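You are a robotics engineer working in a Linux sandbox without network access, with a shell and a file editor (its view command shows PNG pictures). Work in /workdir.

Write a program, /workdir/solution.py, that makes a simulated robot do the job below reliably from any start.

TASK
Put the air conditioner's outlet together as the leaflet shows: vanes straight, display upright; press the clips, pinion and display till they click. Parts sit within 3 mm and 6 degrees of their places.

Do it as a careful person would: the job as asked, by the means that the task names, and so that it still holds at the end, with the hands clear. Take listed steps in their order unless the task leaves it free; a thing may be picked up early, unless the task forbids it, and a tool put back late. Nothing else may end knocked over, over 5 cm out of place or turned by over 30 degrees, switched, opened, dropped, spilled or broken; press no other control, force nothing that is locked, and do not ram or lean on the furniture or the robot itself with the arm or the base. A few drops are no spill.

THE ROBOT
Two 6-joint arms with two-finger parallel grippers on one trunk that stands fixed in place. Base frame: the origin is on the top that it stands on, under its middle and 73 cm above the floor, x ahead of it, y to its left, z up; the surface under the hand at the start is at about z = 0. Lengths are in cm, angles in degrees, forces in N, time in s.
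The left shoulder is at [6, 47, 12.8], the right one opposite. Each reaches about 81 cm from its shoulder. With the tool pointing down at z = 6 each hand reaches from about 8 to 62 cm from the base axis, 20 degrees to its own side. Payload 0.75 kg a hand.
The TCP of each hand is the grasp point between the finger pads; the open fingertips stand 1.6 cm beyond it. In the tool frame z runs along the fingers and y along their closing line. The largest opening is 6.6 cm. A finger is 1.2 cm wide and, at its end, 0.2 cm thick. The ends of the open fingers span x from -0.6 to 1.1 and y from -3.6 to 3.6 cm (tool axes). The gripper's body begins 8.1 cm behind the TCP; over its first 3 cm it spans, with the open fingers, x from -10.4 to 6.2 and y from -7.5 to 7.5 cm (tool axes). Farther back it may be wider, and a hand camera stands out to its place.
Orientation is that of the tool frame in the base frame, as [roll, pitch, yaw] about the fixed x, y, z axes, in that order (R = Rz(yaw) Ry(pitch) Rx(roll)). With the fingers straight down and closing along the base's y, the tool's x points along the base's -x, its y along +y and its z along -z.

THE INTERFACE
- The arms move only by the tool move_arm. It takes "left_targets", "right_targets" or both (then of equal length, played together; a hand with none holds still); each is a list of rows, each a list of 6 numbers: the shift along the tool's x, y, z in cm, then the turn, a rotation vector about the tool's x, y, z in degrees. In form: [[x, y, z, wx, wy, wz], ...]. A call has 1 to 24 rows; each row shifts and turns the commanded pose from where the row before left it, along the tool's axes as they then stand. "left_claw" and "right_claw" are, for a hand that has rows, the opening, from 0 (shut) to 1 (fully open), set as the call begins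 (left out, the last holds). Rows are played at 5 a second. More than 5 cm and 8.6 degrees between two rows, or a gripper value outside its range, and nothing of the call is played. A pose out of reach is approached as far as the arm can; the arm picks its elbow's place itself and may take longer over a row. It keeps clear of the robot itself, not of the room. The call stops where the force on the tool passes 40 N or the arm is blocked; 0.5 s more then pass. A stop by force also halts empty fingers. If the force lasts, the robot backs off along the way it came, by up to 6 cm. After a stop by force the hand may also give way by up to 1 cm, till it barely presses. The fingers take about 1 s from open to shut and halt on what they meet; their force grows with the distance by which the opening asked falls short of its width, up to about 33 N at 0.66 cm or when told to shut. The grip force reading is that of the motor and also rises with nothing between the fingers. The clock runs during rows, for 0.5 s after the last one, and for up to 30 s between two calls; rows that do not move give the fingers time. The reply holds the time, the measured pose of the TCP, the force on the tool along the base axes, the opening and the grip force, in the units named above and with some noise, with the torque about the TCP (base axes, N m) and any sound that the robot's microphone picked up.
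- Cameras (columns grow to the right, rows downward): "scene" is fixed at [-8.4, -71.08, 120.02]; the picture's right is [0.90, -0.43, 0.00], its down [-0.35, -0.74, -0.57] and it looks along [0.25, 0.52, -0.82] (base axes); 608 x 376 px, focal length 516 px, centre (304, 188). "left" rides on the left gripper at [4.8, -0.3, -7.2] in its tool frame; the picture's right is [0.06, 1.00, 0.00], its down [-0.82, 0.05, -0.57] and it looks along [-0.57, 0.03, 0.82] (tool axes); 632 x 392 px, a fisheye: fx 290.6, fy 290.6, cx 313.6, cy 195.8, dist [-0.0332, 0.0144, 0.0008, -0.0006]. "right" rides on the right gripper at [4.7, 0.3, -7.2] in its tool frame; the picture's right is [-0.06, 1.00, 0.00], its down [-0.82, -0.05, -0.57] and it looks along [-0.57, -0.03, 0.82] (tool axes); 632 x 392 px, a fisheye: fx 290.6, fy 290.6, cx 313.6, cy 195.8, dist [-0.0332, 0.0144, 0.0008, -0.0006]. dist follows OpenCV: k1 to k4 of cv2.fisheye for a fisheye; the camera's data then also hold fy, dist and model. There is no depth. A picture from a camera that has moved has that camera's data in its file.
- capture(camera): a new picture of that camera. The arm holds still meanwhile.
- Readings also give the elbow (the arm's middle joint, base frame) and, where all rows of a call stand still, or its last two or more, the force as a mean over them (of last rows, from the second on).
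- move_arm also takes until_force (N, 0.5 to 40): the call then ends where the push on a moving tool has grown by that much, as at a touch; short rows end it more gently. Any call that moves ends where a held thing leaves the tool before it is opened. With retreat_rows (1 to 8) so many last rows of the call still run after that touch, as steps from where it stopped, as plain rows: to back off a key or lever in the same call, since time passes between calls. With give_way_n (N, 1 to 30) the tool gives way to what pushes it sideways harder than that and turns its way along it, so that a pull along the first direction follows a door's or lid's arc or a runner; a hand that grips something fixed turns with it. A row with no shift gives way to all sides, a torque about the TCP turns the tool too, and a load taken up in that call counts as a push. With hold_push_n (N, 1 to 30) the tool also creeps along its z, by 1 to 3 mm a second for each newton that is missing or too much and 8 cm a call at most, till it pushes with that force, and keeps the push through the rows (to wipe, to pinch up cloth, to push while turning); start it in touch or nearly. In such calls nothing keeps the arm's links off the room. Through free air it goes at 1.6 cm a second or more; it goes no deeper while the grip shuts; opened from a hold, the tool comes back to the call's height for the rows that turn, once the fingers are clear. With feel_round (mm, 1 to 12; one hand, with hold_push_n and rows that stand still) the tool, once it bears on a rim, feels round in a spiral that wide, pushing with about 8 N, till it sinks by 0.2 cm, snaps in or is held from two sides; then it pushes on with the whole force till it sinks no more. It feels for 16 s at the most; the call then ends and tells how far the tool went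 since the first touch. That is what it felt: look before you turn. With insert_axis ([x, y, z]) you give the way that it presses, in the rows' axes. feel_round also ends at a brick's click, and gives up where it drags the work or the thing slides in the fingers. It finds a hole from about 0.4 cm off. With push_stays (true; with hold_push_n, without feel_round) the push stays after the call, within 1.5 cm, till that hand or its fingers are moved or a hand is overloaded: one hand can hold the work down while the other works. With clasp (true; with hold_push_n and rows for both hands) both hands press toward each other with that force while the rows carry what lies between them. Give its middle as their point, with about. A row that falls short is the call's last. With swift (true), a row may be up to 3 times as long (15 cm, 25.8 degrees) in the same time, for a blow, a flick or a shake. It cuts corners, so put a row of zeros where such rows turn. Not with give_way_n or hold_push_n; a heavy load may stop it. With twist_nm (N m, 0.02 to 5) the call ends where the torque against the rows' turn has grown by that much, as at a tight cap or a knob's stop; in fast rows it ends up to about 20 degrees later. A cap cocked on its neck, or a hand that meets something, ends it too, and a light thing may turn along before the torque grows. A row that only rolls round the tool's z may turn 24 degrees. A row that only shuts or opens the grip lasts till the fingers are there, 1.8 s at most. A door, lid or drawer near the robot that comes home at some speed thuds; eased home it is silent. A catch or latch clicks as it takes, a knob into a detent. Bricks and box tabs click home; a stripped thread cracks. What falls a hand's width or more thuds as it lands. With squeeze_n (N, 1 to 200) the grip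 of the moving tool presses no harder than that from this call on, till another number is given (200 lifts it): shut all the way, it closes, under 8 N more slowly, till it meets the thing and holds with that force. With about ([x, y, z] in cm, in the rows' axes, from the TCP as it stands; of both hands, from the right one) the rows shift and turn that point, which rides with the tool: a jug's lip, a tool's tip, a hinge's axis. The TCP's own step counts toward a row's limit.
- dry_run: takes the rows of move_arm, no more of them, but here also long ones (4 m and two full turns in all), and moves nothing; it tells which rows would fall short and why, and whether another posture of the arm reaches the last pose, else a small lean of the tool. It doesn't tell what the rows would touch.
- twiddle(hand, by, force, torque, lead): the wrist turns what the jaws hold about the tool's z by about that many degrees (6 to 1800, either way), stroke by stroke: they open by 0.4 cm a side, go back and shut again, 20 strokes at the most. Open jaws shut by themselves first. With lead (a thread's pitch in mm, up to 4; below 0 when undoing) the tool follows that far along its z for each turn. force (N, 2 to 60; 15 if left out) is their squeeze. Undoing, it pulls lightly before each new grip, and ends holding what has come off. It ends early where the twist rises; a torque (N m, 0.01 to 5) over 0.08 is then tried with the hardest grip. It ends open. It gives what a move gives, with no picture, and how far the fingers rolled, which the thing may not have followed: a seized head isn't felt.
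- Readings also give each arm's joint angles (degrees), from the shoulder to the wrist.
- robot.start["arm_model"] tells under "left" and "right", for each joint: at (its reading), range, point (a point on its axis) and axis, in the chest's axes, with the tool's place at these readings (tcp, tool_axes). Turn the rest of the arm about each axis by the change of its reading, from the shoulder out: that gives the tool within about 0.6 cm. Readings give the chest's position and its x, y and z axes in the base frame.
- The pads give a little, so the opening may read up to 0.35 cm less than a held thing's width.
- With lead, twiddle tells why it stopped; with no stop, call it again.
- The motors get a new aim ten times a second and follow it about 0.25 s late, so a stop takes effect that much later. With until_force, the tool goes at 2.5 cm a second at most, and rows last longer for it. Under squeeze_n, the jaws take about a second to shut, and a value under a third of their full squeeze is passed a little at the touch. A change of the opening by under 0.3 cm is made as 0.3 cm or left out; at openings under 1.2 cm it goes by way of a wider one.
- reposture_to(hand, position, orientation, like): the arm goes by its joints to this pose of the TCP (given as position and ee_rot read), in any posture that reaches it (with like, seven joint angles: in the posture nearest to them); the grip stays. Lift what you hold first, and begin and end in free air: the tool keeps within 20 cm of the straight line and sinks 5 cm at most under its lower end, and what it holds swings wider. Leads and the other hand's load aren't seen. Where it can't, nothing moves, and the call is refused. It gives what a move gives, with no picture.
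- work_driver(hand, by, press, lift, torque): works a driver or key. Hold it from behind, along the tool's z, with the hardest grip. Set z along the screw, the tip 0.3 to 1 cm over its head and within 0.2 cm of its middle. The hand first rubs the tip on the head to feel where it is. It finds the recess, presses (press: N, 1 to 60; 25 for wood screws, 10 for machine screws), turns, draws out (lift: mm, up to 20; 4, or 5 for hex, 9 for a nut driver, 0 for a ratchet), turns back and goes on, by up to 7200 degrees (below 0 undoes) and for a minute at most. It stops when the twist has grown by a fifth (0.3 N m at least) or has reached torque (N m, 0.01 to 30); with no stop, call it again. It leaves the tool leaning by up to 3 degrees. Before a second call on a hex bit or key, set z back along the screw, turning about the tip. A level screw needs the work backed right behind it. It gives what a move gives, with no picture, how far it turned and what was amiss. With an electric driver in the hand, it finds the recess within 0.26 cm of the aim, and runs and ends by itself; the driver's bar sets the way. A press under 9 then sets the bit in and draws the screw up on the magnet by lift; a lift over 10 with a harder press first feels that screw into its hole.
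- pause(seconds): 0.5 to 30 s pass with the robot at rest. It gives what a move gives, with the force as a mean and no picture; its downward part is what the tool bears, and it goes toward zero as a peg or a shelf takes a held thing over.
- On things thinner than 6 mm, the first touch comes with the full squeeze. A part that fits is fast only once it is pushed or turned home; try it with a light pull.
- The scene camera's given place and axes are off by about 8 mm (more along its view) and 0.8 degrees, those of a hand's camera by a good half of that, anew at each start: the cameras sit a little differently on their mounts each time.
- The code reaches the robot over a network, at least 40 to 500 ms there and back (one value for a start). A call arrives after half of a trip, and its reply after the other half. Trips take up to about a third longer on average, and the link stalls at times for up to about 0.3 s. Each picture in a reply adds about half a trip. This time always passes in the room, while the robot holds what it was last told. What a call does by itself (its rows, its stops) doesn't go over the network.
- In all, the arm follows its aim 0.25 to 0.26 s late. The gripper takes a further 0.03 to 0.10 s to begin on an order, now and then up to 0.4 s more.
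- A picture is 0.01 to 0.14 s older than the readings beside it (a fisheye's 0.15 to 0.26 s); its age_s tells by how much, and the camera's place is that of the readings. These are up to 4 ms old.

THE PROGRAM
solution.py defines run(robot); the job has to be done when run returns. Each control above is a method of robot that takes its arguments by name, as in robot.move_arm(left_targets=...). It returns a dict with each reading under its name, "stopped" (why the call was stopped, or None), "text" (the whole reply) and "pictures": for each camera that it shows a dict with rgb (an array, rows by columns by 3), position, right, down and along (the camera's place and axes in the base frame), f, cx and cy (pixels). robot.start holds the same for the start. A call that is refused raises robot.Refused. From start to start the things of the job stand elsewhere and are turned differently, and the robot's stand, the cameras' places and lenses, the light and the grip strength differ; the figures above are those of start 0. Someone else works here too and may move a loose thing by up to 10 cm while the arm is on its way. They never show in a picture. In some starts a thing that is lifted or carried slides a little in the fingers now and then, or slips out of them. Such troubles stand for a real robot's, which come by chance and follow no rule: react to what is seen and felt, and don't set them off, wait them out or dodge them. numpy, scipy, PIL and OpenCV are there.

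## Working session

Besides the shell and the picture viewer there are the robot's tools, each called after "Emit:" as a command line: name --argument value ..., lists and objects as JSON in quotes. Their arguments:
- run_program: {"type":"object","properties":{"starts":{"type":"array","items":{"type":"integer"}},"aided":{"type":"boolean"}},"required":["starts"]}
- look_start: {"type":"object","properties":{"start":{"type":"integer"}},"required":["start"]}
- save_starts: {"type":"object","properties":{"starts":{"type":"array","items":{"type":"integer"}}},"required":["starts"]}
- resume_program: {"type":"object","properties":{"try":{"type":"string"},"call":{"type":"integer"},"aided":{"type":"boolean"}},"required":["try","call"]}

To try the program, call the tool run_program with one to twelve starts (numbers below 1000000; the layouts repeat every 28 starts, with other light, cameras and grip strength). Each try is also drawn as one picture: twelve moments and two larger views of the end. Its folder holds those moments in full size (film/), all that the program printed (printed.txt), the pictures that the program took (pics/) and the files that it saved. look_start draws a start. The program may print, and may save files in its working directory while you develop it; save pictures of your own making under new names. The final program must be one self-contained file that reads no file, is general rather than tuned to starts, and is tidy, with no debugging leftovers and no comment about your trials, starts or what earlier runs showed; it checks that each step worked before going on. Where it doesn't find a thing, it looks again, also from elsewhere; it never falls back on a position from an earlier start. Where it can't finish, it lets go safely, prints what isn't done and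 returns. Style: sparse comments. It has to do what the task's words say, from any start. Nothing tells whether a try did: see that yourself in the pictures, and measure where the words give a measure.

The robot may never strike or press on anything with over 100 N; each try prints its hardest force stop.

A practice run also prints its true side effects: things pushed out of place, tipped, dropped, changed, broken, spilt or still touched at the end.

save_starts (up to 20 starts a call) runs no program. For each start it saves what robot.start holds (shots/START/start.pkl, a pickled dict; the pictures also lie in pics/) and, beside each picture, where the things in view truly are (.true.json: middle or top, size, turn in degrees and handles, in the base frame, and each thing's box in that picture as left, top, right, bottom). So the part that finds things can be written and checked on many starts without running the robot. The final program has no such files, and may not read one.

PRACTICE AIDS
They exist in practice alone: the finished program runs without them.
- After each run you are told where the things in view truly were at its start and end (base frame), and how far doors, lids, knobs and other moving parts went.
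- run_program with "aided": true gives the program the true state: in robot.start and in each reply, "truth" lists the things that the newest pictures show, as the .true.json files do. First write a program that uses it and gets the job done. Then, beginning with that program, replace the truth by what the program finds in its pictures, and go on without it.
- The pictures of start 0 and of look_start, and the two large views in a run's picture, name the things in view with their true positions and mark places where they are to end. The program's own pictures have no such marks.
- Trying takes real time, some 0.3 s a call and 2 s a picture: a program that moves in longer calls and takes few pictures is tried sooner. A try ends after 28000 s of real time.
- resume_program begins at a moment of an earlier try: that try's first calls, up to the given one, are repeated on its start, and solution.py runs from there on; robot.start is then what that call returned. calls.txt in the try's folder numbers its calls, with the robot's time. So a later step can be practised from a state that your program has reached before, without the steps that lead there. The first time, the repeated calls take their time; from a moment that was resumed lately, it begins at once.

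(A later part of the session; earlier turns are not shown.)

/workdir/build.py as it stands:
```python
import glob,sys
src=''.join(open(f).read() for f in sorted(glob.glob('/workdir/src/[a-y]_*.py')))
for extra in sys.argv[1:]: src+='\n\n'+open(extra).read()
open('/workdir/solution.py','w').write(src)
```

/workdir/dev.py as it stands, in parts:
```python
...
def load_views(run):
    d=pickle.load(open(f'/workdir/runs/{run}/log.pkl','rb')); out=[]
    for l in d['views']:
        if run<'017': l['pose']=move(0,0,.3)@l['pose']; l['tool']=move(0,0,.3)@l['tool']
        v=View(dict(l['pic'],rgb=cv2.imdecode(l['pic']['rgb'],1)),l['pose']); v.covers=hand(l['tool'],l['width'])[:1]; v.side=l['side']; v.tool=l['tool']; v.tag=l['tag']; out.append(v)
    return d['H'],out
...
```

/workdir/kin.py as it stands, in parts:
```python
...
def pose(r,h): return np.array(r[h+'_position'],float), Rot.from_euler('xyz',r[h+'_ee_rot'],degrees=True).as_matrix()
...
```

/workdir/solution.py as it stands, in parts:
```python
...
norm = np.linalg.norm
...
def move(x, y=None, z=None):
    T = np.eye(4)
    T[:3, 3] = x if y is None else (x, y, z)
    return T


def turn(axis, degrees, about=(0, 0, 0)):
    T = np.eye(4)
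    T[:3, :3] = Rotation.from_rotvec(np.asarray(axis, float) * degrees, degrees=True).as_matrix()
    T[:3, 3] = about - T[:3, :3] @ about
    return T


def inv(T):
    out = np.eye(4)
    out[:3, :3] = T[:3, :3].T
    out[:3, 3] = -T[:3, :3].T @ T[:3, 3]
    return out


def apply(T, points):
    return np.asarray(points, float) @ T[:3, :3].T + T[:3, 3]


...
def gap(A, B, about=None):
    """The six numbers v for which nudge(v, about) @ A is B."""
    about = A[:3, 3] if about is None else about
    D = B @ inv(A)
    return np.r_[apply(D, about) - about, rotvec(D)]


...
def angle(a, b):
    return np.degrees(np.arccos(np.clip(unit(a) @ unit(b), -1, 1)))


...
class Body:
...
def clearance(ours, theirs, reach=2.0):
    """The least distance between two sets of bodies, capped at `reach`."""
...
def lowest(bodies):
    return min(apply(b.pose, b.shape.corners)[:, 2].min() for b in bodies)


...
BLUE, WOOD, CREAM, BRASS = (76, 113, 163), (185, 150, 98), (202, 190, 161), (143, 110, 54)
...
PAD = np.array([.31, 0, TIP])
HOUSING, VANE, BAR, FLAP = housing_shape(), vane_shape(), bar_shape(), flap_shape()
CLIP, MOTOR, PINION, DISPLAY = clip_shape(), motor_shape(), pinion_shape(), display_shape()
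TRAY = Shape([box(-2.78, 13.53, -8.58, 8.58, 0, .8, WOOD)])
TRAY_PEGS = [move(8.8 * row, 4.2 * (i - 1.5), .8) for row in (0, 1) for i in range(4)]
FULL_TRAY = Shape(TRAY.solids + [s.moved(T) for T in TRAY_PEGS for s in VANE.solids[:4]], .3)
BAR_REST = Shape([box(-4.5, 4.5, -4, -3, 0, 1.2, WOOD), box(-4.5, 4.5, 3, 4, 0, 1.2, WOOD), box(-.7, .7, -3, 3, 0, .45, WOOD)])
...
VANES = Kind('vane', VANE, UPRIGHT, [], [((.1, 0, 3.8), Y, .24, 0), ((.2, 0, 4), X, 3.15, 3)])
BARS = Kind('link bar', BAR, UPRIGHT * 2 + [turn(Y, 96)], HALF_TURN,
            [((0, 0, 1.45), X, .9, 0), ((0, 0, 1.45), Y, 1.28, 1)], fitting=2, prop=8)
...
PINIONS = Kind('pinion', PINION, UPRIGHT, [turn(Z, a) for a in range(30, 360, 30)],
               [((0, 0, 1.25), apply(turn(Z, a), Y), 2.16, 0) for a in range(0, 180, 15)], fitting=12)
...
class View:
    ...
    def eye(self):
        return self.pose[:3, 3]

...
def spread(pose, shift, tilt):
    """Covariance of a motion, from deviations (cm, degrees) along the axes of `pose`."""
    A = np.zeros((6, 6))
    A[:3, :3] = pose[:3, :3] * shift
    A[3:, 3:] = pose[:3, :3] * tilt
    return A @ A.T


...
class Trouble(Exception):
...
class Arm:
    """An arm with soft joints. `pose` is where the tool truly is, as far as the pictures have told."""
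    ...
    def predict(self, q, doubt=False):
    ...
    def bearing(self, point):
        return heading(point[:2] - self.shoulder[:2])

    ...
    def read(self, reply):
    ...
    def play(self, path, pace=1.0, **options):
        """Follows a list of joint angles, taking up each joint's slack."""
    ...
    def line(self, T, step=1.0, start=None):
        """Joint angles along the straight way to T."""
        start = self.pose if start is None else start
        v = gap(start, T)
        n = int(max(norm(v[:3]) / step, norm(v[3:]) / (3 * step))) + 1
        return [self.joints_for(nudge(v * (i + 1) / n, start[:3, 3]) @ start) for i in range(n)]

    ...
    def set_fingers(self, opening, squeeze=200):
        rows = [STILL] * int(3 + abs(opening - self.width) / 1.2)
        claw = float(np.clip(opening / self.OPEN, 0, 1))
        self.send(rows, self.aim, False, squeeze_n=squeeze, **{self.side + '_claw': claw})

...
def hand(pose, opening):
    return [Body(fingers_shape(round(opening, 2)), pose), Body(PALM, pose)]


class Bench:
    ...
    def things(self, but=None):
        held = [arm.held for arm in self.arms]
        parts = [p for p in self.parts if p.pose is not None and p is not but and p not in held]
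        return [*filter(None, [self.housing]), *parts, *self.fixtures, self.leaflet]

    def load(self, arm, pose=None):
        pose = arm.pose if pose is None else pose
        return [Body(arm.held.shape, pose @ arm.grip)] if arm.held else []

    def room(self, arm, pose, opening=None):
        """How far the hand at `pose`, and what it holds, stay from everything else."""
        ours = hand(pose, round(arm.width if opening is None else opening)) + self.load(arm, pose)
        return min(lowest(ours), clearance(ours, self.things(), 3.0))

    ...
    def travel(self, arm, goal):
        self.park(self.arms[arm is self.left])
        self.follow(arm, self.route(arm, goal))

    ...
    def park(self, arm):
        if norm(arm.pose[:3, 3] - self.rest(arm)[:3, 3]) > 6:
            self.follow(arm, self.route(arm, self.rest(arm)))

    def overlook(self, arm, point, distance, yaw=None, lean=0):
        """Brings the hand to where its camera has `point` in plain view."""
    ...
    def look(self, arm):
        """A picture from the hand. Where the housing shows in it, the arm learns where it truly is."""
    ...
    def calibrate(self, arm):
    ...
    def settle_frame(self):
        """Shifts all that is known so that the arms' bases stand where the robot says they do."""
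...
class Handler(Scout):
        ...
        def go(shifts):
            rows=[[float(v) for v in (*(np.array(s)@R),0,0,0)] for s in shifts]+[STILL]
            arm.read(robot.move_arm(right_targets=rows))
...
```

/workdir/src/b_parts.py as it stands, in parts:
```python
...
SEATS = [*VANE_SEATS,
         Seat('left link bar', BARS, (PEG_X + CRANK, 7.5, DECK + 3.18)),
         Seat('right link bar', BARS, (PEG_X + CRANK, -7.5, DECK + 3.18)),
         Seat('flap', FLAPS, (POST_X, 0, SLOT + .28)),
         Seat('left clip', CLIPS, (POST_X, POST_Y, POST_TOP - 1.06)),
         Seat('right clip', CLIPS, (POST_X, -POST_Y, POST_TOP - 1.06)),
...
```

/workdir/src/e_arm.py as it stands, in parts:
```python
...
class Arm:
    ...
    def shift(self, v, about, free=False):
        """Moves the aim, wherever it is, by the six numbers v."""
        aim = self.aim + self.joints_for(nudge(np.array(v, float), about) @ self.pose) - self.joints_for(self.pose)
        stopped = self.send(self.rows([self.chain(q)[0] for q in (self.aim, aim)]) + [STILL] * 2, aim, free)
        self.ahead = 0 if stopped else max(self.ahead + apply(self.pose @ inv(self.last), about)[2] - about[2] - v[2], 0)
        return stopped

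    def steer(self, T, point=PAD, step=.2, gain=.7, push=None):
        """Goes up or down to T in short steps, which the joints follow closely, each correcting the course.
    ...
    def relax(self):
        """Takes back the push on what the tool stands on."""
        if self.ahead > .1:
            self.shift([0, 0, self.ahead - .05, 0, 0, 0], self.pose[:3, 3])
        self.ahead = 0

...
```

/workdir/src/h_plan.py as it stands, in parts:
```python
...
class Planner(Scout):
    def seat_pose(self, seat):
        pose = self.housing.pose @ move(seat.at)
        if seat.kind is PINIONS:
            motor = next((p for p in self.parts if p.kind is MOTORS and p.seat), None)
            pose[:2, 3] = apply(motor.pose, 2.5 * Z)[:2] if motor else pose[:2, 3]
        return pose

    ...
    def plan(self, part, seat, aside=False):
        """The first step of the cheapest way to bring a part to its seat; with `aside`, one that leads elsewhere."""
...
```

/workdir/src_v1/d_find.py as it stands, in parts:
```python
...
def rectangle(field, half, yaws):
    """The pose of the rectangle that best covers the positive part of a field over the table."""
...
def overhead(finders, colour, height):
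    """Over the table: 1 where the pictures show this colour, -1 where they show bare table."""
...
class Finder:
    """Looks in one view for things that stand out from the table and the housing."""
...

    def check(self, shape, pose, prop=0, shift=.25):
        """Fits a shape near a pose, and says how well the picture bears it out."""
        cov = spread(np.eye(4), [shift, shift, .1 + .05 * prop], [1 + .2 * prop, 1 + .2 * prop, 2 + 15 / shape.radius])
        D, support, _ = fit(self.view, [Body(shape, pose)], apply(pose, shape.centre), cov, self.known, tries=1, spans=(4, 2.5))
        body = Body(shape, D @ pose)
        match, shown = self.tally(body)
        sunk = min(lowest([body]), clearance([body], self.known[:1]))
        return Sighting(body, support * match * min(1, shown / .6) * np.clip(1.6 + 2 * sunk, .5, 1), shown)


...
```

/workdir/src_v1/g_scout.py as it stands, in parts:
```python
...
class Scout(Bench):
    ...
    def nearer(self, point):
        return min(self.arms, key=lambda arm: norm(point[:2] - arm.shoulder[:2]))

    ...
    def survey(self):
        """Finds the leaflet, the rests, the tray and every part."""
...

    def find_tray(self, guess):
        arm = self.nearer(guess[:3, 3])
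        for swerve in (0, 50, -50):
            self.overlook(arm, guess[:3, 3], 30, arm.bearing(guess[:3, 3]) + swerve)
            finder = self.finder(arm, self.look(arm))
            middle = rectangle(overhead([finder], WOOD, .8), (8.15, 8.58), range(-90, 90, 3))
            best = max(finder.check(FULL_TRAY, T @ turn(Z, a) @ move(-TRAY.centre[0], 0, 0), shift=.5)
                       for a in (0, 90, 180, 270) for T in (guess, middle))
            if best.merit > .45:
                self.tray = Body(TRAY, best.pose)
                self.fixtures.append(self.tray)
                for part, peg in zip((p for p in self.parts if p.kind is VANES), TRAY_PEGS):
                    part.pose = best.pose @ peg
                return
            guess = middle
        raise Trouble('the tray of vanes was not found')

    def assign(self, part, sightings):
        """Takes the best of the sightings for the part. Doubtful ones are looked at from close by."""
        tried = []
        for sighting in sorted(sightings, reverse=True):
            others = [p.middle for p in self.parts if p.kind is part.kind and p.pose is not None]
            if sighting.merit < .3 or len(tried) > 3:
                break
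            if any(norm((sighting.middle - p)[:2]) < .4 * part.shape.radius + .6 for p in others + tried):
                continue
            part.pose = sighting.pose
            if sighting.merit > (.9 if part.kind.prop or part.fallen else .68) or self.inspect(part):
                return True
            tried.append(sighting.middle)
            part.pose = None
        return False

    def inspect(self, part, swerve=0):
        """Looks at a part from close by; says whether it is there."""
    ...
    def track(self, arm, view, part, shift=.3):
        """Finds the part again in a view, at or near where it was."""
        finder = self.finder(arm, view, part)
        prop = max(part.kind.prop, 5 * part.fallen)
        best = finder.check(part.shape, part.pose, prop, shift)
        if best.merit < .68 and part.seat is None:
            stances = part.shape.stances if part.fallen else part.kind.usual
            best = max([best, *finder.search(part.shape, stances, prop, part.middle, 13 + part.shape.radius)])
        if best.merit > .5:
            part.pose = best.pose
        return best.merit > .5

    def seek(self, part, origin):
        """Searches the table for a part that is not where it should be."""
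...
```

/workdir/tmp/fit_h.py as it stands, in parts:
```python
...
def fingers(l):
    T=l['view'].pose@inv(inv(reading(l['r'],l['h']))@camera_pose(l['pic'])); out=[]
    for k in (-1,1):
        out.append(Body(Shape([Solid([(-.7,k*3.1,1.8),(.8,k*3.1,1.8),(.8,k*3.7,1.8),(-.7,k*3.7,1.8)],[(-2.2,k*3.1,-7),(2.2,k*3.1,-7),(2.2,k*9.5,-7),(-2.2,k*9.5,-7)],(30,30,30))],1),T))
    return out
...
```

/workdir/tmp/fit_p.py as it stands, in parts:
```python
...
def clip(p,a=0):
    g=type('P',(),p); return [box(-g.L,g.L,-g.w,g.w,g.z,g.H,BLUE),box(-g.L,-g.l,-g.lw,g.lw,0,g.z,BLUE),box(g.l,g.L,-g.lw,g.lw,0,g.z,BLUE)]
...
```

View /workdir/tmp/m.png

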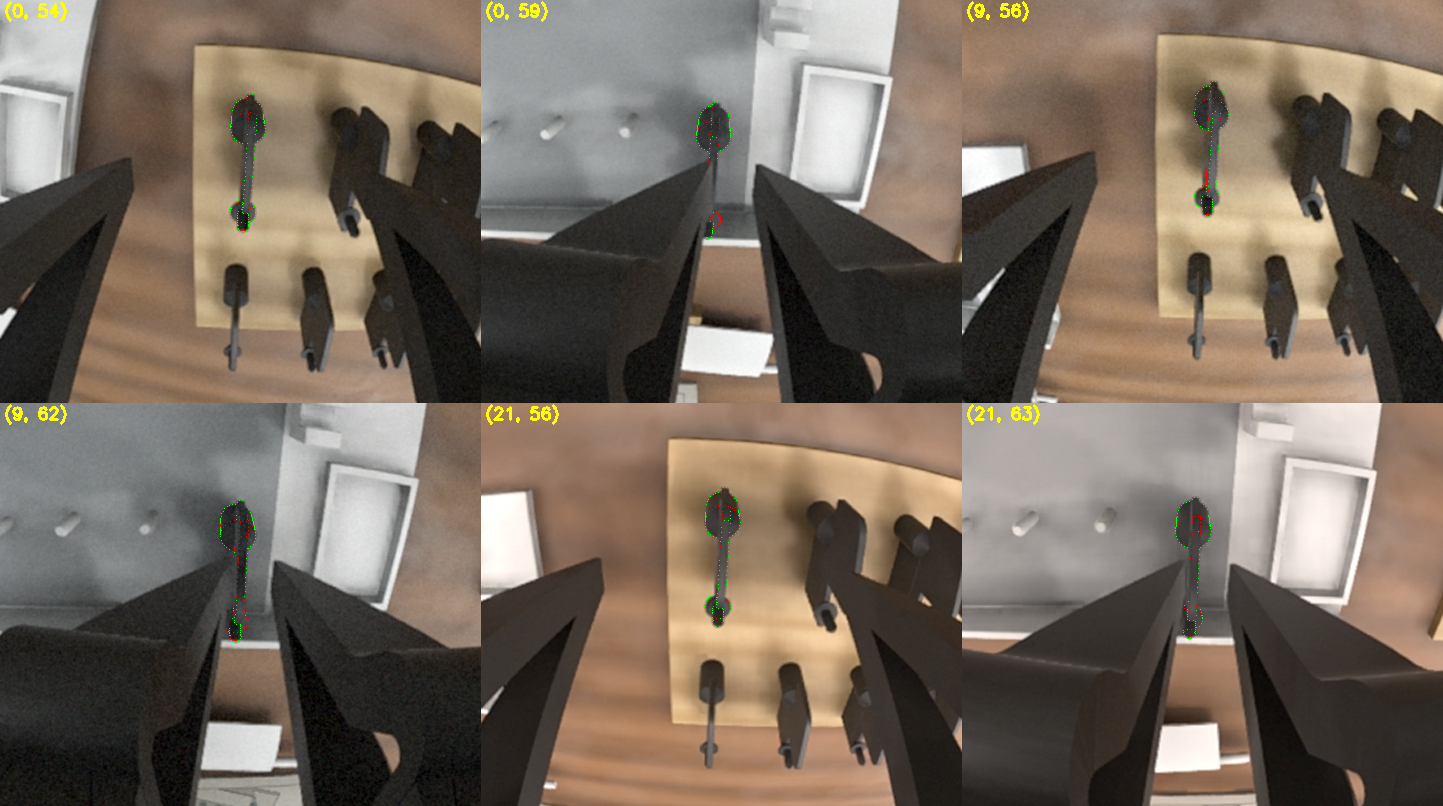

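```bash
cd /workdir && python3 - <<'EOF'
p='src/d_find.py'; s=open(p).read()
s=s.replace('''    def check(self, shape, pose, prop=0, shift=.25):''','''    def check(self, shape, pose, prop=0, shift=.25, seated=False):''')
s=s.replace('''        sunk = min(lowest([body]), clearance([body], self.known[:1]))
''','''        sunk = 0 if seated else min(lowest([body]), clearance([body], self.known[:1]))
''')
open(p,'w').write(s)

p='src/g_scout.py'; s=open(p).read()
a=s.index("    def find_tray"); b=s.index("    def assign")
s=s[:a]+'''    def find_tray(self, guess):
        vanes = [p for p in self.parts if p.kind is VANES]
        arm = self.nearer(guess[:3, 3])
        for swerve in (0, 50, -50):
            self.overlook(arm, guess[:3, 3], 30, arm.bearing(guess[:3, 3]) + swerve)
            finder = self.finder(arm, self.look(arm))
            middle = rectangle(overhead([finder], WOOD, .8), (8.15, 8.58), range(-90, 90, 3))
            best = max(finder.check(FULL_TRAY, T @ turn(Z, a) @ move(-TRAY.centre[0], 0, 0), shift=.5)
                       for a in (0, 90, 180, 270) for T in (guess, middle))
            if best.merit > .45:
                self.tray = Body(TRAY, best.pose)
                self.fixtures.append(self.tray)
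                for part, peg in zip(vanes, TRAY_PEGS):
                    part.pose = best.pose @ peg
                return
            guess = middle
        raise Trouble('the tray of vanes was not found')

    def stock(self):
        pegs = np.array([(self.tray.pose @ peg)[:3, 3] for peg in TRAY_PEGS])
        return [p for p in self.things() if p.shape is VANE and norm(pegs - p.pose[:3, 3], axis=1).min() < 1]

    def follow_tray(self, view):
        group = [self.tray, *self.stock()]
        others = [b for b in self.things() if b not in group]
        D, support, _ = fit(view, group, self.tray.middle, spread(np.eye(4), [.5, .5, .15], [.7, .7, 2.5]), others, tries=2)
        if support > .55:
            for body in group:
                body.pose = D @ body.pose

'''+s[b:]
s=s.replace('''        finder = self.finder(arm, view, part)
        prop = max(part.kind.prop, 5 * part.fallen)
        best = finder.check(part.shape, part.pose, prop, shift)
        if best.merit < .68 and part.seat is None:
''','''        if part in self.stock():
            self.follow_tray(view)
        finder = self.finder(arm, view, part)
        prop = max(part.kind.prop, 5 * part.fallen)
        best = finder.check(part.shape, part.pose, prop, shift, part.handled)
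        if best.merit < .62:
''')
s=s.replace("stances = part.shape.stances if part.fallen else part.kind.usual","stances = part.shape.stances if part.handled else part.kind.usual")
open(p,'w').write(s)
EOF
cat > src/i_hands.py <<'EOF'


# ---------------------------------------------------------------- picking up and putting down

class Handler(Planner):
    def hover(self, arm, T, part):
        """The pose over T from which the open fingers clear everything."""
        for rise in np.arange(2, 9, .5):
            above = move(rise * Z) @ T
            if self.room(arm, above, arm.OPEN) > .9 and lowest(hand(above, arm.OPEN)) > part.middle[2] + 1.5:
                break
        return above

    def confirm(self, arm, part):
        """Looks for the part under the hand. Says whether it lies as was thought."""
        before = part.pose
        if not self.track(arm, self.look(arm), part):
            if not self.inspect(part, 40):
                self.seek(part, part.middle)
            return False
        part.pose = min((part.pose @ twin for twin in part.kind.twins), key=lambda T: norm(gap(before, T)[3:]))
        moved = gap(before, part.pose, apply(before, part.shape.centre))
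        return norm(moved[:3]) < .8 and norm(moved[3:5]) < 6 and (abs(moved[5]) < 8 or part.kind is PINIONS)

    def pick(self, part, step):
        """Takes hold of a part and lifts it. Returns False if it turned out to lie otherwise than was thought."""
        arm = step.arm
        self.travel(arm, self.hover(arm, part.pose @ step.grasp, part))
        if arm.width < arm.OPEN - .3:
            arm.set_fingers(arm.OPEN)
        if not self.confirm(arm, part):
            return False
        goal, others = part.pose @ step.grasp, self.things(part)
        openings = [min(step.width + spare, arm.OPEN) for spare in (1.8, 1.4, 1.0, .8)]
        arm.set_fingers(next((w for w in openings if clearance(hand(goal, w), others) > .35), openings[-1]))
        top = apply(part.pose, part.shape.corners)[:, 2].max()
        clear = move(max(top + .4 - lowest(hand(goal, arm.width)[:1]), .8) * Z) @ goal
        arm.play(arm.line(move(.7 * Z) @ clear, .7))
        arm.steer(clear, step=.35)
        if arm.steer(goal, step=.3, push=.3) > .3:
            arm.rise(3)
            raise Trouble('the fingers could not get round the ' + part.kind.name)
        arm.relax()
        arm.set_fingers(0)
        part.seat, part.handled = None, True
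        if abs(arm.width + .1 - step.width) > .15 + .2 * step.width:
            arm.set_fingers(max(openings[-2], arm.width + .6))
            arm.rise(3)
            raise Trouble('the fingers missed the ' + part.kind.name)
        arm.held, arm.grip = part, inv(arm.pose) @ part.pose
        arm.grip = move(-apply(arm.grip @ step.grasp, PAD)[1] * Y) @ arm.grip
        lifted = move(2.4 * Z) @ arm.pose
        if part.pose[2, 3] > .5 and part.kind is VANES:
            arm.rise(.3)
            arm.steer(lifted, step=.4)
        else:
            arm.rise(2.4)
        return True

    def feel_grip(self, arm):
        """Looks how the part sits in the fingers."""
        for loose in (1, 4):
            if arm.width < .06:
                break
            view = self.look(arm)
            view.covers = hand(arm.pose, arm.width)[:1]
            cov = spread(arm.pose, np.multiply([.15, .05, .15], loose), np.multiply([1.5, 3, 1.5], loose))
            D, support, _ = fit(view, self.load(arm), apply(arm.pose, PAD), cov, self.things(), 2 * loose, (6, 4, 2.5))
            if support > .5:
                arm.grip = inv(arm.pose) @ D @ arm.pose @ arm.grip
                return
        raise Trouble('the %s has slipped' % arm.held.kind.name)

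    def let_go(self, arm):
        part = arm.held
        arm.relax()
        part.pose, arm.held = arm.pose @ arm.grip, None
        arm.set_fingers(min(arm.width + 1.1, arm.OPEN))
        top = apply(part.pose, part.shape.corners)[:, 2].max()
        arm.rise(max(top + 2 - lowest(hand(arm.pose, arm.width)[:1]), 2))
        arm.set_fingers(arm.OPEN)

    def set_down(self, step):
        arm, part = step.arm, step.arm.held
        self.travel(arm, move(2.5 * Z) @ step.end @ inv(arm.grip))
        self.feel_grip(arm)
        goal = move(-lowest([Body(part.shape, step.end)]) * Z) @ step.end @ inv(arm.grip)
        arm.play(arm.line(move(1.2 * Z) @ goal, .5))
        arm.steer(move(.5 * Z) @ goal, step=.35)
        arm.steer(move(-.4 * Z) @ goal, push=.2)
        self.let_go(arm)
        part.pose = step.place.pose

    def insert(self, step):
        """Lowers the held part onto what guides it, down to the bottom."""
        arm, part, kind = step.arm, step.arm.held, step.arm.held.kind

        def over(height):
            return move(height * Z) @ step.end @ inv(arm.grip)

        self.travel(arm, over(kind.entry + 2.6))
        for attempt in range(4):
            self.feel_grip(arm)
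            foot = apply(arm.grip, kind.entry * Z * 0)
            arm.play(arm.line(over(kind.entry + 1.4), .5))
            arm.steer(over(kind.entry + .8), foot, .3)
            self.feel_grip(arm)
            arm.steer(over(kind.entry + .15), foot, .15)
            left = arm.steer(over(kind.entry - .4), foot, .15, push=.3)
            for turn_ in range(12):
                if left < .2:
                    break
                miss = gap(arm.pose, over(0), apply(arm.pose, foot))
                arm.shift([*(miss[:2] + apply(turn(Z, 100 * turn_), X)[:2] * (.04 + .012 * turn_)), arm.ahead - .3, 0, 0, .7 * miss[5]], apply(arm.pose, foot))
                left = arm.steer(over(kind.entry - .4), foot, .15, push=.3)
            if left < .2 and arm.steer(over(-.15), foot, .25, .3, push=.3) < .4:
                break
            if kind.clicks:
                break
            arm.rise(2.2)
        else:
            raise Trouble('the %s would not go in' % kind.name)
        if kind.clicks:
            self.press(arm)
        self.let_go(arm)

    def press(self, arm):
        heard = arm.clicks
        for _ in range(14):
            if arm.clicks > heard or arm.force[2] > 34 or arm.shift([0, 0, -.15, 0, 0, 0], arm.pose[:3, 3]):
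                break
        return arm.clicks > heard
EOF
cat > src/j_job.py <<'EOF'


# ---------------------------------------------------------------- the job

class Fitter(Handler):
    def error(self, part, seat):
        """How far (cm) and by how much (degrees) a part is off its seat."""
        ends = [self.seat_pose(seat) @ twin for twin in part.kind.twins]
        v = min((gap(end, part.pose, apply(end, part.shape.centre)) for end in ends), key=lambda v: norm(v[3:]))
        return norm(v[:3]), norm(v[3:5] if part.kind is PINIONS else v[3:])

    def choose(self, seat):
        free = [p for p in self.parts if p.kind is seat.kind and p.seat is None]
        place = self.seat_pose(seat)[:3, 3]
        part = min(free, key=lambda p: 1e3 if p.pose is None else norm(p.middle - place) - 20 * p.middle[2] * (p.kind is BARS))
        if part.pose is None:
            self.seek(part, place)
        return part

    def advance(self, part, seat, aside=False):
        """Takes the part one step toward its seat. Says whether it got to where it was meant to go."""
        step = self.plan(part, seat, aside)
        try:
            if not self.pick(part, step):
                return False
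            self.feel_grip(step.arm)
            if step.place.guided:
                self.insert(step)
            else:
                self.set_down(step)
        except Trouble as trouble:
            print(trouble)
            self.mishaps.append((step.arm, step.arm.pose))
            if step.arm.held:
                raise
            return False
        self.confirm(step.arm, part)
        return aside or step.final

    def mount(self, seat):
        part = self.choose(seat)
        for _ in range(10):
            if self.advance(part, seat):
                off, turned = self.error(part, seat)
                if off < .25 and turned < 5:
                    part.seat = seat
                    return
        raise Trouble('the %s is not in its place' % seat.name)

    def clear_housing(self):
        for part in self.things():
            if part in self.parts and (abs(apply(inv(self.housing.pose), part.middle)[:2]) < (7, 21)).all():
                seat = next(seat for seat in SEATS if seat.kind is part.kind)
                for _ in range(6):
                    if self.advance(part, seat, True):
                        break

    def prepare(self):
        for arm in self.arms:
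            self.calibrate(arm)
        self.settle_frame()
        self.survey()
        self.clear_housing()
EOF
cat > debug.py <<'EOF'
import pickle,time,traceback,os,sys,builtins
np.set_printoptions(suppress=True,precision=2,linewidth=200)
NAMES={id(globals()[n]):n for n in 'HOUSING VANE BAR FLAP CLIP MOTOR PINION DISPLAY FULL_TRAY BAR_REST TRAY'.split()}
DBG=dict(n=-1,calls=0,views=[],bench=None,log=open('log.txt','w'),t=0,steps=[])
def log(*a): DBG['log'].write(' '.join(str(x) for x in a)+'\n'); DBG['log'].flush()
def print(*a): log('##',*a); builtins.print(*a)
def lean_of(T): return round(float(np.degrees(np.arctan2(-T[2, 0], -T[2, 2])))), round(float(np.degrees(np.arcsin(np.clip(abs(T[2, 1]), 0, 1)))))
def _cap(self,f=Arm.capture):
    v=f(self); DBG['n']+=1; DBG['calls']+=1; v.number=DBG['n']; v.side=self.side; v.width=self.width; v.fits=[]
    DBG['views'].append(dict(n=v.number,call=DBG['calls'],side=v.side,width=v.width,view=v,fits=v.fits,tag='',pic=dict(rgb=cv2.imencode('.jpg',v.rgb,[1,97,cv2.IMWRITE_JPEG_SAMPLING_FACTOR,cv2.IMWRITE_JPEG_SAMPLING_FACTOR_444])[1],f=v.focal[0],fy=v.focal[1],cx=v.centre[0],cy=v.centre[1],dist=v.dist,model='fisheye')))
    for l in DBG['views'][:-1]: _close(l)
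    return v
def _close(l):
    if 'view' in l:
        v=l.pop('view'); l['pose']=v.pose; l['tool']=v.pose@inv(getattr(DBG['bench'],v.side).mount); b=DBG['bench']
        l['parts']=[p.pose for p in b.parts]
Arm.capture=_cap
def _init(self,robot,f=Bench.__init__): DBG['bench']=self; f(self,robot)
Bench.__init__=_init
def fit(view,bodies,about,cov,*a,f=fit,**k):
    r=f(view,bodies,about,cov,*a,**k); n=NAMES.get(id(bodies[0].shape),'F')
    view.fits.append((n,inv(view.pose)@r[0]@bodies[0].pose,r[1])); return r
def _look(self,arm,f=Bench.look):
    before=arm.predict(arm.q); v=f(self,arm)
    if v.fits:
        n,T,s=v.fits[0]; p=apply(arm.pose,PAD)
        log('[%d %s c%d H %.2f d%s]'%(v.number,arm.side[0],DBG['calls'],s,10*gap(before,arm.pose,p)[:3]))
    else: log('[%d %s c%d]'%(v.number,arm.side[0],DBG['calls']))
    return v
Bench.look=_look
def _read(self,reply,f=Arm.read):
    f(self,reply); DBG['calls']+=1; DBG['t']=reply.get('clock',0)
    t=reply.get('text','') if reply is not self.robot.start else ''
    extra=[l for l in t.split('\n') if l and not l.startswith(('left','right','chest','clock'))]
    if reply.get('stopped') or (extra and extra!=DBG.get('extra')): log('   REPLY',self.side,reply.get('stopped'),extra)
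    DBG['extra']=extra
Arm.read=_read
def _check(self,shape,pose,*a,f=Finder.check,**k):
    s=f(self,shape,pose,*a,**k)
    if DBG.get('checks'): log('     check',NAMES.get(id(shape)),'%.2f sup %.2f shown %.2f'%(s.merit,self.view.fits[-1][2],s.shown),gap(pose,s.pose,s.middle),s.middle)
    return s
Finder.check=_check
def _track(self,arm,view,part,shift=.3,f=Scout.track):
    DBG['checks']=True; r=f(self,arm,view,part,shift); DBG['checks']=False; return r
Scout.track=_track
def _grip(self,arm,f=Handler.feel_grip):
    g=arm.grip
    try: f(self,arm)
    finally: log('     grip %.2f'%DBG['views'][-1]['fits'][-1][2] if DBG['views'][-1]['fits'] else 'nofit',gap(g,arm.grip,PAD),'w %.2f'%arm.width)
Handler.feel_grip=_grip
def _shift(self,v,about,free=False,f=Arm.shift):
    p=apply(inv(self.pose),about); r=f(self,v,about,free); v=np.array(v,float); T=DBG.get('goal'); m=None
    if T is not None:
        m=gap(T,self.pose,apply(T,p)); R=turn(Z,self.bearing(about))[:3,:3]; m[:3]=m[:3]@R*10; v[:3]=v[:3]@R*10
        DBG['steps'].append((DBG.get('steer'),self.side,v,m,self.force,self.ahead))
        log('        cmd %5.1f %5.1f %5.1f | off %5.1f %5.1f %5.1f  %5.1f %5.1f %5.1f | F %5.1f %5.1f %5.1f ahead %.1f'%(*v[:3],*m,*(self.force@R),10*self.ahead))
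    return r
Arm.shift=_shift
def _steer(self,T,point=PAD,step=.2,gain=.7,push=None,f=Arm.steer):
    DBG['goal']=T; DBG['steer']=DBG.get('steer',0)+1; m=gap(T,self.pose,apply(T,point)); m[:3]=m[:3]@turn(Z,self.bearing(T[:3,3]))[:3,:3]*10
    log('      steer step',step,'push',push,'from',m.round(1)); return f(self,T,point,step,gain,push)
Arm.steer=_steer
def _plan(self,part,seat,aside=False,f=Planner.plan):
    s=f(self,part,seat,aside)
    log('PLAN %s t%.0f c%d %s from %s lean %s w %.2f -> %s lean %s slop %.0f up %.0f %s'%(seat.name,DBG['t'],DBG['calls'],s.arm.side,part.middle.round(1),lean_of(part.pose@s.grasp),s.width,s.end[:3,3].round(1),lean_of(s.end@s.grasp),norm(gap(s.end,s.place.pose)[3:]),angle(s.place.pose[:3,2],Z),'SEAT' if s.final else 'peg' if s.place.guided else ''))
    return s
Planner.plan=_plan
def _err(self,part,seat,f=Fitter.error):
    r=f(self,part,seat); e=min((gap(self.seat_pose(seat)@t,part.pose) for t in part.kind.twins),key=lambda v:norm(v[3:])); log('ERROR',seat.name,'%.2f %.1f'%r,e); return r
Fitter.error=_err
def _fing(self,opening,*a,f=Arm.set_fingers):
    z=self.pose; f(self,opening,*a); log('     fingers %.2f -> %.2f f %.0f moved'%(opening,self.width,self.reply[self.side+'_gripper_force']),(10*gap(z,self.pose)[:3]).round(1))
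Arm.set_fingers=_fing
for _c,_n in ((Handler,'let_go'),(Handler,'insert'),(Handler,'set_down'),(Handler,'press'),(Scout,'seek'),(Scout,'inspect'),(Arm,'rise')):
    def _w(self,*a,f=getattr(_c,_n),n=_n,**k): log('   >',n); return f(self,*a,**k)
    setattr(_c,_n,_w)
def dump():
    b=DBG['bench']
    for l in DBG['views']: _close(l)
    pickle.dump(dict(H=b.housing.pose,views=DBG['views'],steps=DBG['steps'],tints={a.side:np.median(a.tints,0) for a in b.arms if a.tints},parts=[(p.kind.name,p.pose) for p in b.parts],fixtures=[(NAMES.get(id(f.shape)),f.pose) for f in b.fixtures],leaflet=b.leaflet.pose),open('log.pkl','wb'))
    print('cpu %.0f calls %d pics %d clock %.0f'%(time.process_time(),DBG['calls'],len(DBG['views']),DBG['t']))
def run(robot,f=run):
    try: f(robot)
    except Exception: print(traceback.format_exc()[-900:])
    finally: dump()
EOF
cat > tmp/t6.py <<'EOF'
def run(robot):
    b=Fitter(robot); b.prepare()
    for i in (0,1,2,3,7,6,5,4,8,9,10,11,12,13,14,15):
        b.mount(SEATS[i]); print('done',SEATS[i].name,DBG['calls'])
    for arm in b.arms: b.park(arm)
EOF
sed -i "s/if run<'017'/if run<'017' and 0/" dev.py
python3 build.py tmp/t6.py debug.py && python3 -c "import ast;ast.parse(open('solution.py').read())"
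```

```text
(no output)
```

Emit:
run_program --starts '[0,9,21]'

```text
start 0: the program ran to its end; ended at 741 s after 542 calls; force stops 0; side effects: outlet vane2 is still touched; picture: runs/019_start0/film.png
truly, at the start (base frame, cm): air vane middle [22.9, 42.9, 3.5], turned -76.0 degrees; air vane middle [23.9, 38.8, 3.5], turned -76.0 degrees; air vane middle [24.9, 34.7, 3.5], turned -76.0 degrees; air vane middle [26.0, 30.6, 3.5], turned -76.0 degrees; air vane middle [31.4, 45.0, 3.5], turned -76.0 degrees; air vane middle [32.4, 40.9, 3.5], turned -76.0 degrees; air vane middle [33.5, 36.9, 3.5], turned -76.0 degrees; air vane middle [34.5, 32.8, 3.5], turned -76.0 degrees; link bar middle [14.5, -24.4, 1.2], turned -15.0 degrees; link bar middle [38.8, -30.8, 1.2], turned -8.0 degrees; louvre flap middle [41.8, 5.3, 1.6], turned -98.0 degrees; swing motor middle [8.5, -12.9, 1.5], turned 8.0 degrees; bearing clip middle [38.3, -26.1, 0.6], turned -58.0 degrees; bearing clip middle [13.1, 4.2, 0.6], turned 68.0 degrees; drive pinion middle [55.0, -31.3, 0.9], turned -172.0 degrees; display module middle [32.3, -41.0, 1.1], turned 98.0 degrees
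truly, at the end (base frame, cm): air vane middle [22.9, 43.0, 3.5], turned -76.0 degrees; air vane middle [29.8, 0.5, 7.0], turned -90.0 degrees; air vane middle [29.8, 8.5, 3.5], turned -91.0 degrees; air vane middle [29.8, 15.5, 3.5], turned -90.0 degrees; air vane middle [29.8, 5.0, 3.5], turned -90.0 degrees; air vane middle [29.8, 12.0, 3.5], turned -90.0 degrees; link bar middle [14.5, -24.4, 1.2], turned -15.0 degrees; link bar middle [38.8, -30.8, 1.2], turned -8.0 degrees; louvre flap middle [41.8, 5.3, 1.6], turned -98.0 degrees; swing motor middle [8.5, -12.9, 1.5], turned 8.0 degrees; bearing clip middle [38.3, -26.1, 0.6], turned -58.0 degrees; bearing clip middle [13.1, 4.2, 0.6], turned 68.0 degrees; drive pinion middle [55.0, -31.3, 0.9], turned -172.0 degrees; display module middle [32.3, -41.0, 1.1], turned 98.0 degrees; louvre rest middle [41.8, 5.3, 0.6], turned -98.0 degrees; link bar rest middle [25.5, -30.8, 0.6], turned -90.0 degrees
done vane 1 177
done vane 2 229
the fingers could not get round the vane
done vane 3 320
done vane 4 375
the vane would not go in
Traceback (most recent call last):
  File "solution.py", line 1810, in run
    try: f(robot)
         ~^^^^^^^
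  File "solution.py", line 1724, in run
    b.mount(SEATS[i]); print('done',SEATS[i].name,DBG['calls'])
    ~~~~~~~^^^^^^^^^^
  File "solution.py", line 1698, in mount
    if self.advance(part, seat):
       ~~~~~~~~~~~~^^^^^^^^^^^^
  File "solution.py", line 1683, in advance
    self.insert(step)
    ~~~~~~~~~~~^^^^^^
  File "solution.py", line 1802, in _w
    def _w(self,*a,f=getattr(_c,_n),n=_n,**k): log('   >',n); return f(self,*a,**k)
                                                                     ~^^^^^^^^^^^^^
  File "solution.py", line 1645, in insert
    raise Trouble('the %s would not go in' % kind.name)
<run_path>.Trouble: the vane would not go in

cpu 69 calls 470 pics 88 clock 741

start 9: the program ran to its end; ended at 679 s after 513 calls; force stops 0; side effects: outlet vane3 is still touched; picture: runs/019_start9/film.png
truly, at the start (base frame, cm): air vane middle [19.2, 39.5, 3.5], turned -89.0 degrees; air vane middle [19.3, 35.3, 3.5], turned -89.0 degrees; air vane middle [19.4, 31.1, 3.5], turned -89.0 degrees; air vane middle [19.5, 26.9, 3.5], turned -89.0 degrees; air vane middle [28.0, 39.7, 3.5], turned -89.0 degrees; air vane middle [28.1, 35.5, 3.5], turned -89.0 degrees; air vane middle [28.2, 31.3, 3.5], turned -89.0 degrees; air vane middle [28.3, 27.1, 3.5], turned -89.0 degrees; link bar middle [15.4, -20.7, 1.6], turned -179.0 degrees; link bar middle [24.9, -4.9, 2.0], turned -76.0 degrees; louvre flap middle [42.1, -0.4, 1.6], turned -92.0 degrees; swing motor middle [54.3, -34.5, 1.5], turned -136.0 degrees; bearing clip middle [12.4, -16.5, 0.6], turned 39.0 degrees; bearing clip middle [19.5, -28.0, 0.6], turned -41.0 degrees; drive pinion middle [40.1, -21.3, 0.9], turned 117.0 degrees; display module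 middle [39.2, -29.2, 1.1], turned -118.0 degrees
truly, at the end (base frame, cm): air vane middle [19.2, 39.5, 3.5], turned -89.0 degrees; air vane middle [19.3, 35.3, 3.5], turned -89.0 degrees; air vane middle [29.7, 0.1, 6.7], turned -91.0 degrees; air vane middle [29.8, 7.0, 3.5], turned -90.0 degrees; air vane middle [28.0, 39.7, 3.5], turned -89.0 degrees; air vane middle [28.1, 35.5, 3.5], turned -89.0 degrees; air vane middle [29.8, 3.5, 3.5], turned -91.0 degrees; air vane middle [29.8, 10.5, 3.5], turned -90.0 degrees; link bar middle [15.4, -20.7, 1.6], turned -179.0 degrees; link bar middle [14.1, 17.7, 1.2], turned -71.0 degrees; louvre flap middle [42.1, -0.4, 1.6], turned -92.0 degrees; swing motor middle [54.3, -34.5, 1.5], turned -136.0 degrees; bearing clip middle [12.4, -16.5, 0.6], turned 39.0 degrees; bearing clip middle [19.5, -28.0, 0.6], turned -41.0 degrees; drive pinion middle [40.1, -21.3, 0.9], turned 117.0 degrees; display module middle [39.2, -29.2, 1.1], turned -118.0 degrees
done vane 1 216
done vane 2 267
done vane 3 319
the vane would not go in
Traceback (most recent call last):
  File "solution.py", line 1810, in run
    try: f(robot)
         ~^^^^^^^
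  File "solution.py", line 1724, in run
    b.mount(SEATS[i]); print('done',SEATS[i].name,DBG['calls'])
    ~~~~~~~^^^^^^^^^^
  File "solution.py", line 1698, in mount
    if self.advance(part, seat):
       ~~~~~~~~~~~~^^^^^^^^^^^^
  File "solution.py", line 1683, in advance
    self.insert(step)
    ~~~~~~~~~~~^^^^^^
  File "solution.py", line 1802, in _w
    def _w(self,*a,f=getattr(_c,_n),n=_n,**k): log('   >',n); return f(self,*a,**k)
                                                                     ~^^^^^^^^^^^^^
  File "solution.py", line 1645, in insert
    raise Trouble('the %s would not go in' % kind.name)
<run_path>.Trouble: the vane would not go in

cpu 62 calls 443 pics 86 clock 679

start 21: the program ran to its end; ended at 1508 s after 997 calls; force stops 0; side effects: outlet vane5 is still touched; picture: runs/019_start21/film.png
truly, at the start (base frame, cm): air vane middle [22.5, 39.4, 3.5], turned -89.0 degrees; air vane middle [22.6, 35.2, 3.5], turned -89.0 degrees; air vane middle [22.6, 31.0, 3.5], turned -89.0 degrees; air vane middle [22.7, 26.8, 3.5], turned -89.0 degrees; air vane middle [31.3, 39.5, 3.5], turned -89.0 degrees; air vane middle [31.4, 35.3, 3.5], turned -89.0 degrees; air vane middle [31.4, 31.1, 3.5], turned -89.0 degrees; air vane middle [31.5, 26.9, 3.5], turned -89.0 degrees; link bar middle [19.8, -32.0, 0.6], turned 57.0 degrees; link bar middle [44.3, -28.9, 1.2], turned 6.0 degrees; louvre flap middle [44.4, -1.5, 1.6], turned -83.0 degrees; swing motor middle [16.6, -18.3, 1.5], turned -158.0 degrees; bearing clip middle [12.7, -27.5, 0.6], turned -108.0 degrees; bearing clip middle [61.5, -29.5, 0.6], turned 55.0 degrees; drive pinion middle [15.3, -9.6, 0.9], turned 103.0 degrees; display module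 middle [39.4, -44.1, 1.1], turned 164.0 degrees
truly, at the end (base frame, cm): air vane middle [29.8, -11.5, 3.5], turned -90.0 degrees; air vane middle [29.8, 0.0, 3.5], turned -91.0 degrees; air vane middle [29.8, 7.0, 3.5], turned -91.0 degrees; air vane middle [29.7, -7.8, 5.5], turned -89.0 degrees; air vane middle [29.8, -15.0, 3.5], turned -90.0 degrees; air vane middle [29.8, 3.5, 3.5], turned -91.0 degrees; air vane middle [29.8, 10.5, 3.5], turned -91.0 degrees; link bar middle [19.8, -32.0, 0.6], turned 57.0 degrees; link bar middle [44.3, -28.9, 1.2], turned 6.0 degrees; louvre flap middle [44.4, -1.5, 1.6], turned -83.0 degrees; swing motor middle [16.6, -18.3, 1.5], turned -158.0 degrees; bearing clip middle [12.7, -27.5, 0.6], turned -108.0 degrees; bearing clip middle [61.5, -29.5, 0.6], turned 55.0 degrees; drive pinion middle [15.3, -9.6, 0.9], turned 103.0 degrees; display module middle [39.4, -44.1, 1.1], turned 164.0 degrees; louvre rest middle [44.4, -1.5, 0.6], turned -83.0 degrees
the fingers could not get round the vane
the fingers could not get round the vane
done vane 1 228
done vane 2 281
done vane 3 334
done vane 4 457
done vane 8 608
the fingers could not get round the vane
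the fingers could not get round the vane
done vane 7 797
the vane would not go in
Traceback (most recent call last):
  File "solution.py", line 1810, in run
    try: f(robot)
         ~^^^^^^^
  File "solution.py", line 1724, in run
    b.mount(SEATS[i]); print('done',SEATS[i].name,DBG['calls'])
    ~~~~~~~^^^^^^^^^^
  File "solution.py", line 1698, in mount
    if self.advance(part, seat):
       ~~~~~~~~~~~~^^^^^^^^^^^^
  File "solution.py", line 1683, in advance
    self.insert(step)
    ~~~~~~~~~~~^^^^^^
  File "solution.py", line 1802, in _w
    def _w(self,*a,f=getattr(_c,_n),n=_n,**k): log('   >',n); return f(self,*a,**k)
                                                                     ~^^^^^^^^^^^^^
  File "solution.py", line 1645, in insert
    raise Trouble('the %s would not go in' % kind.name)
<run_path>.Trouble: the vane would not go in

cpu 89 calls 905 pics 127 clock 1508
```

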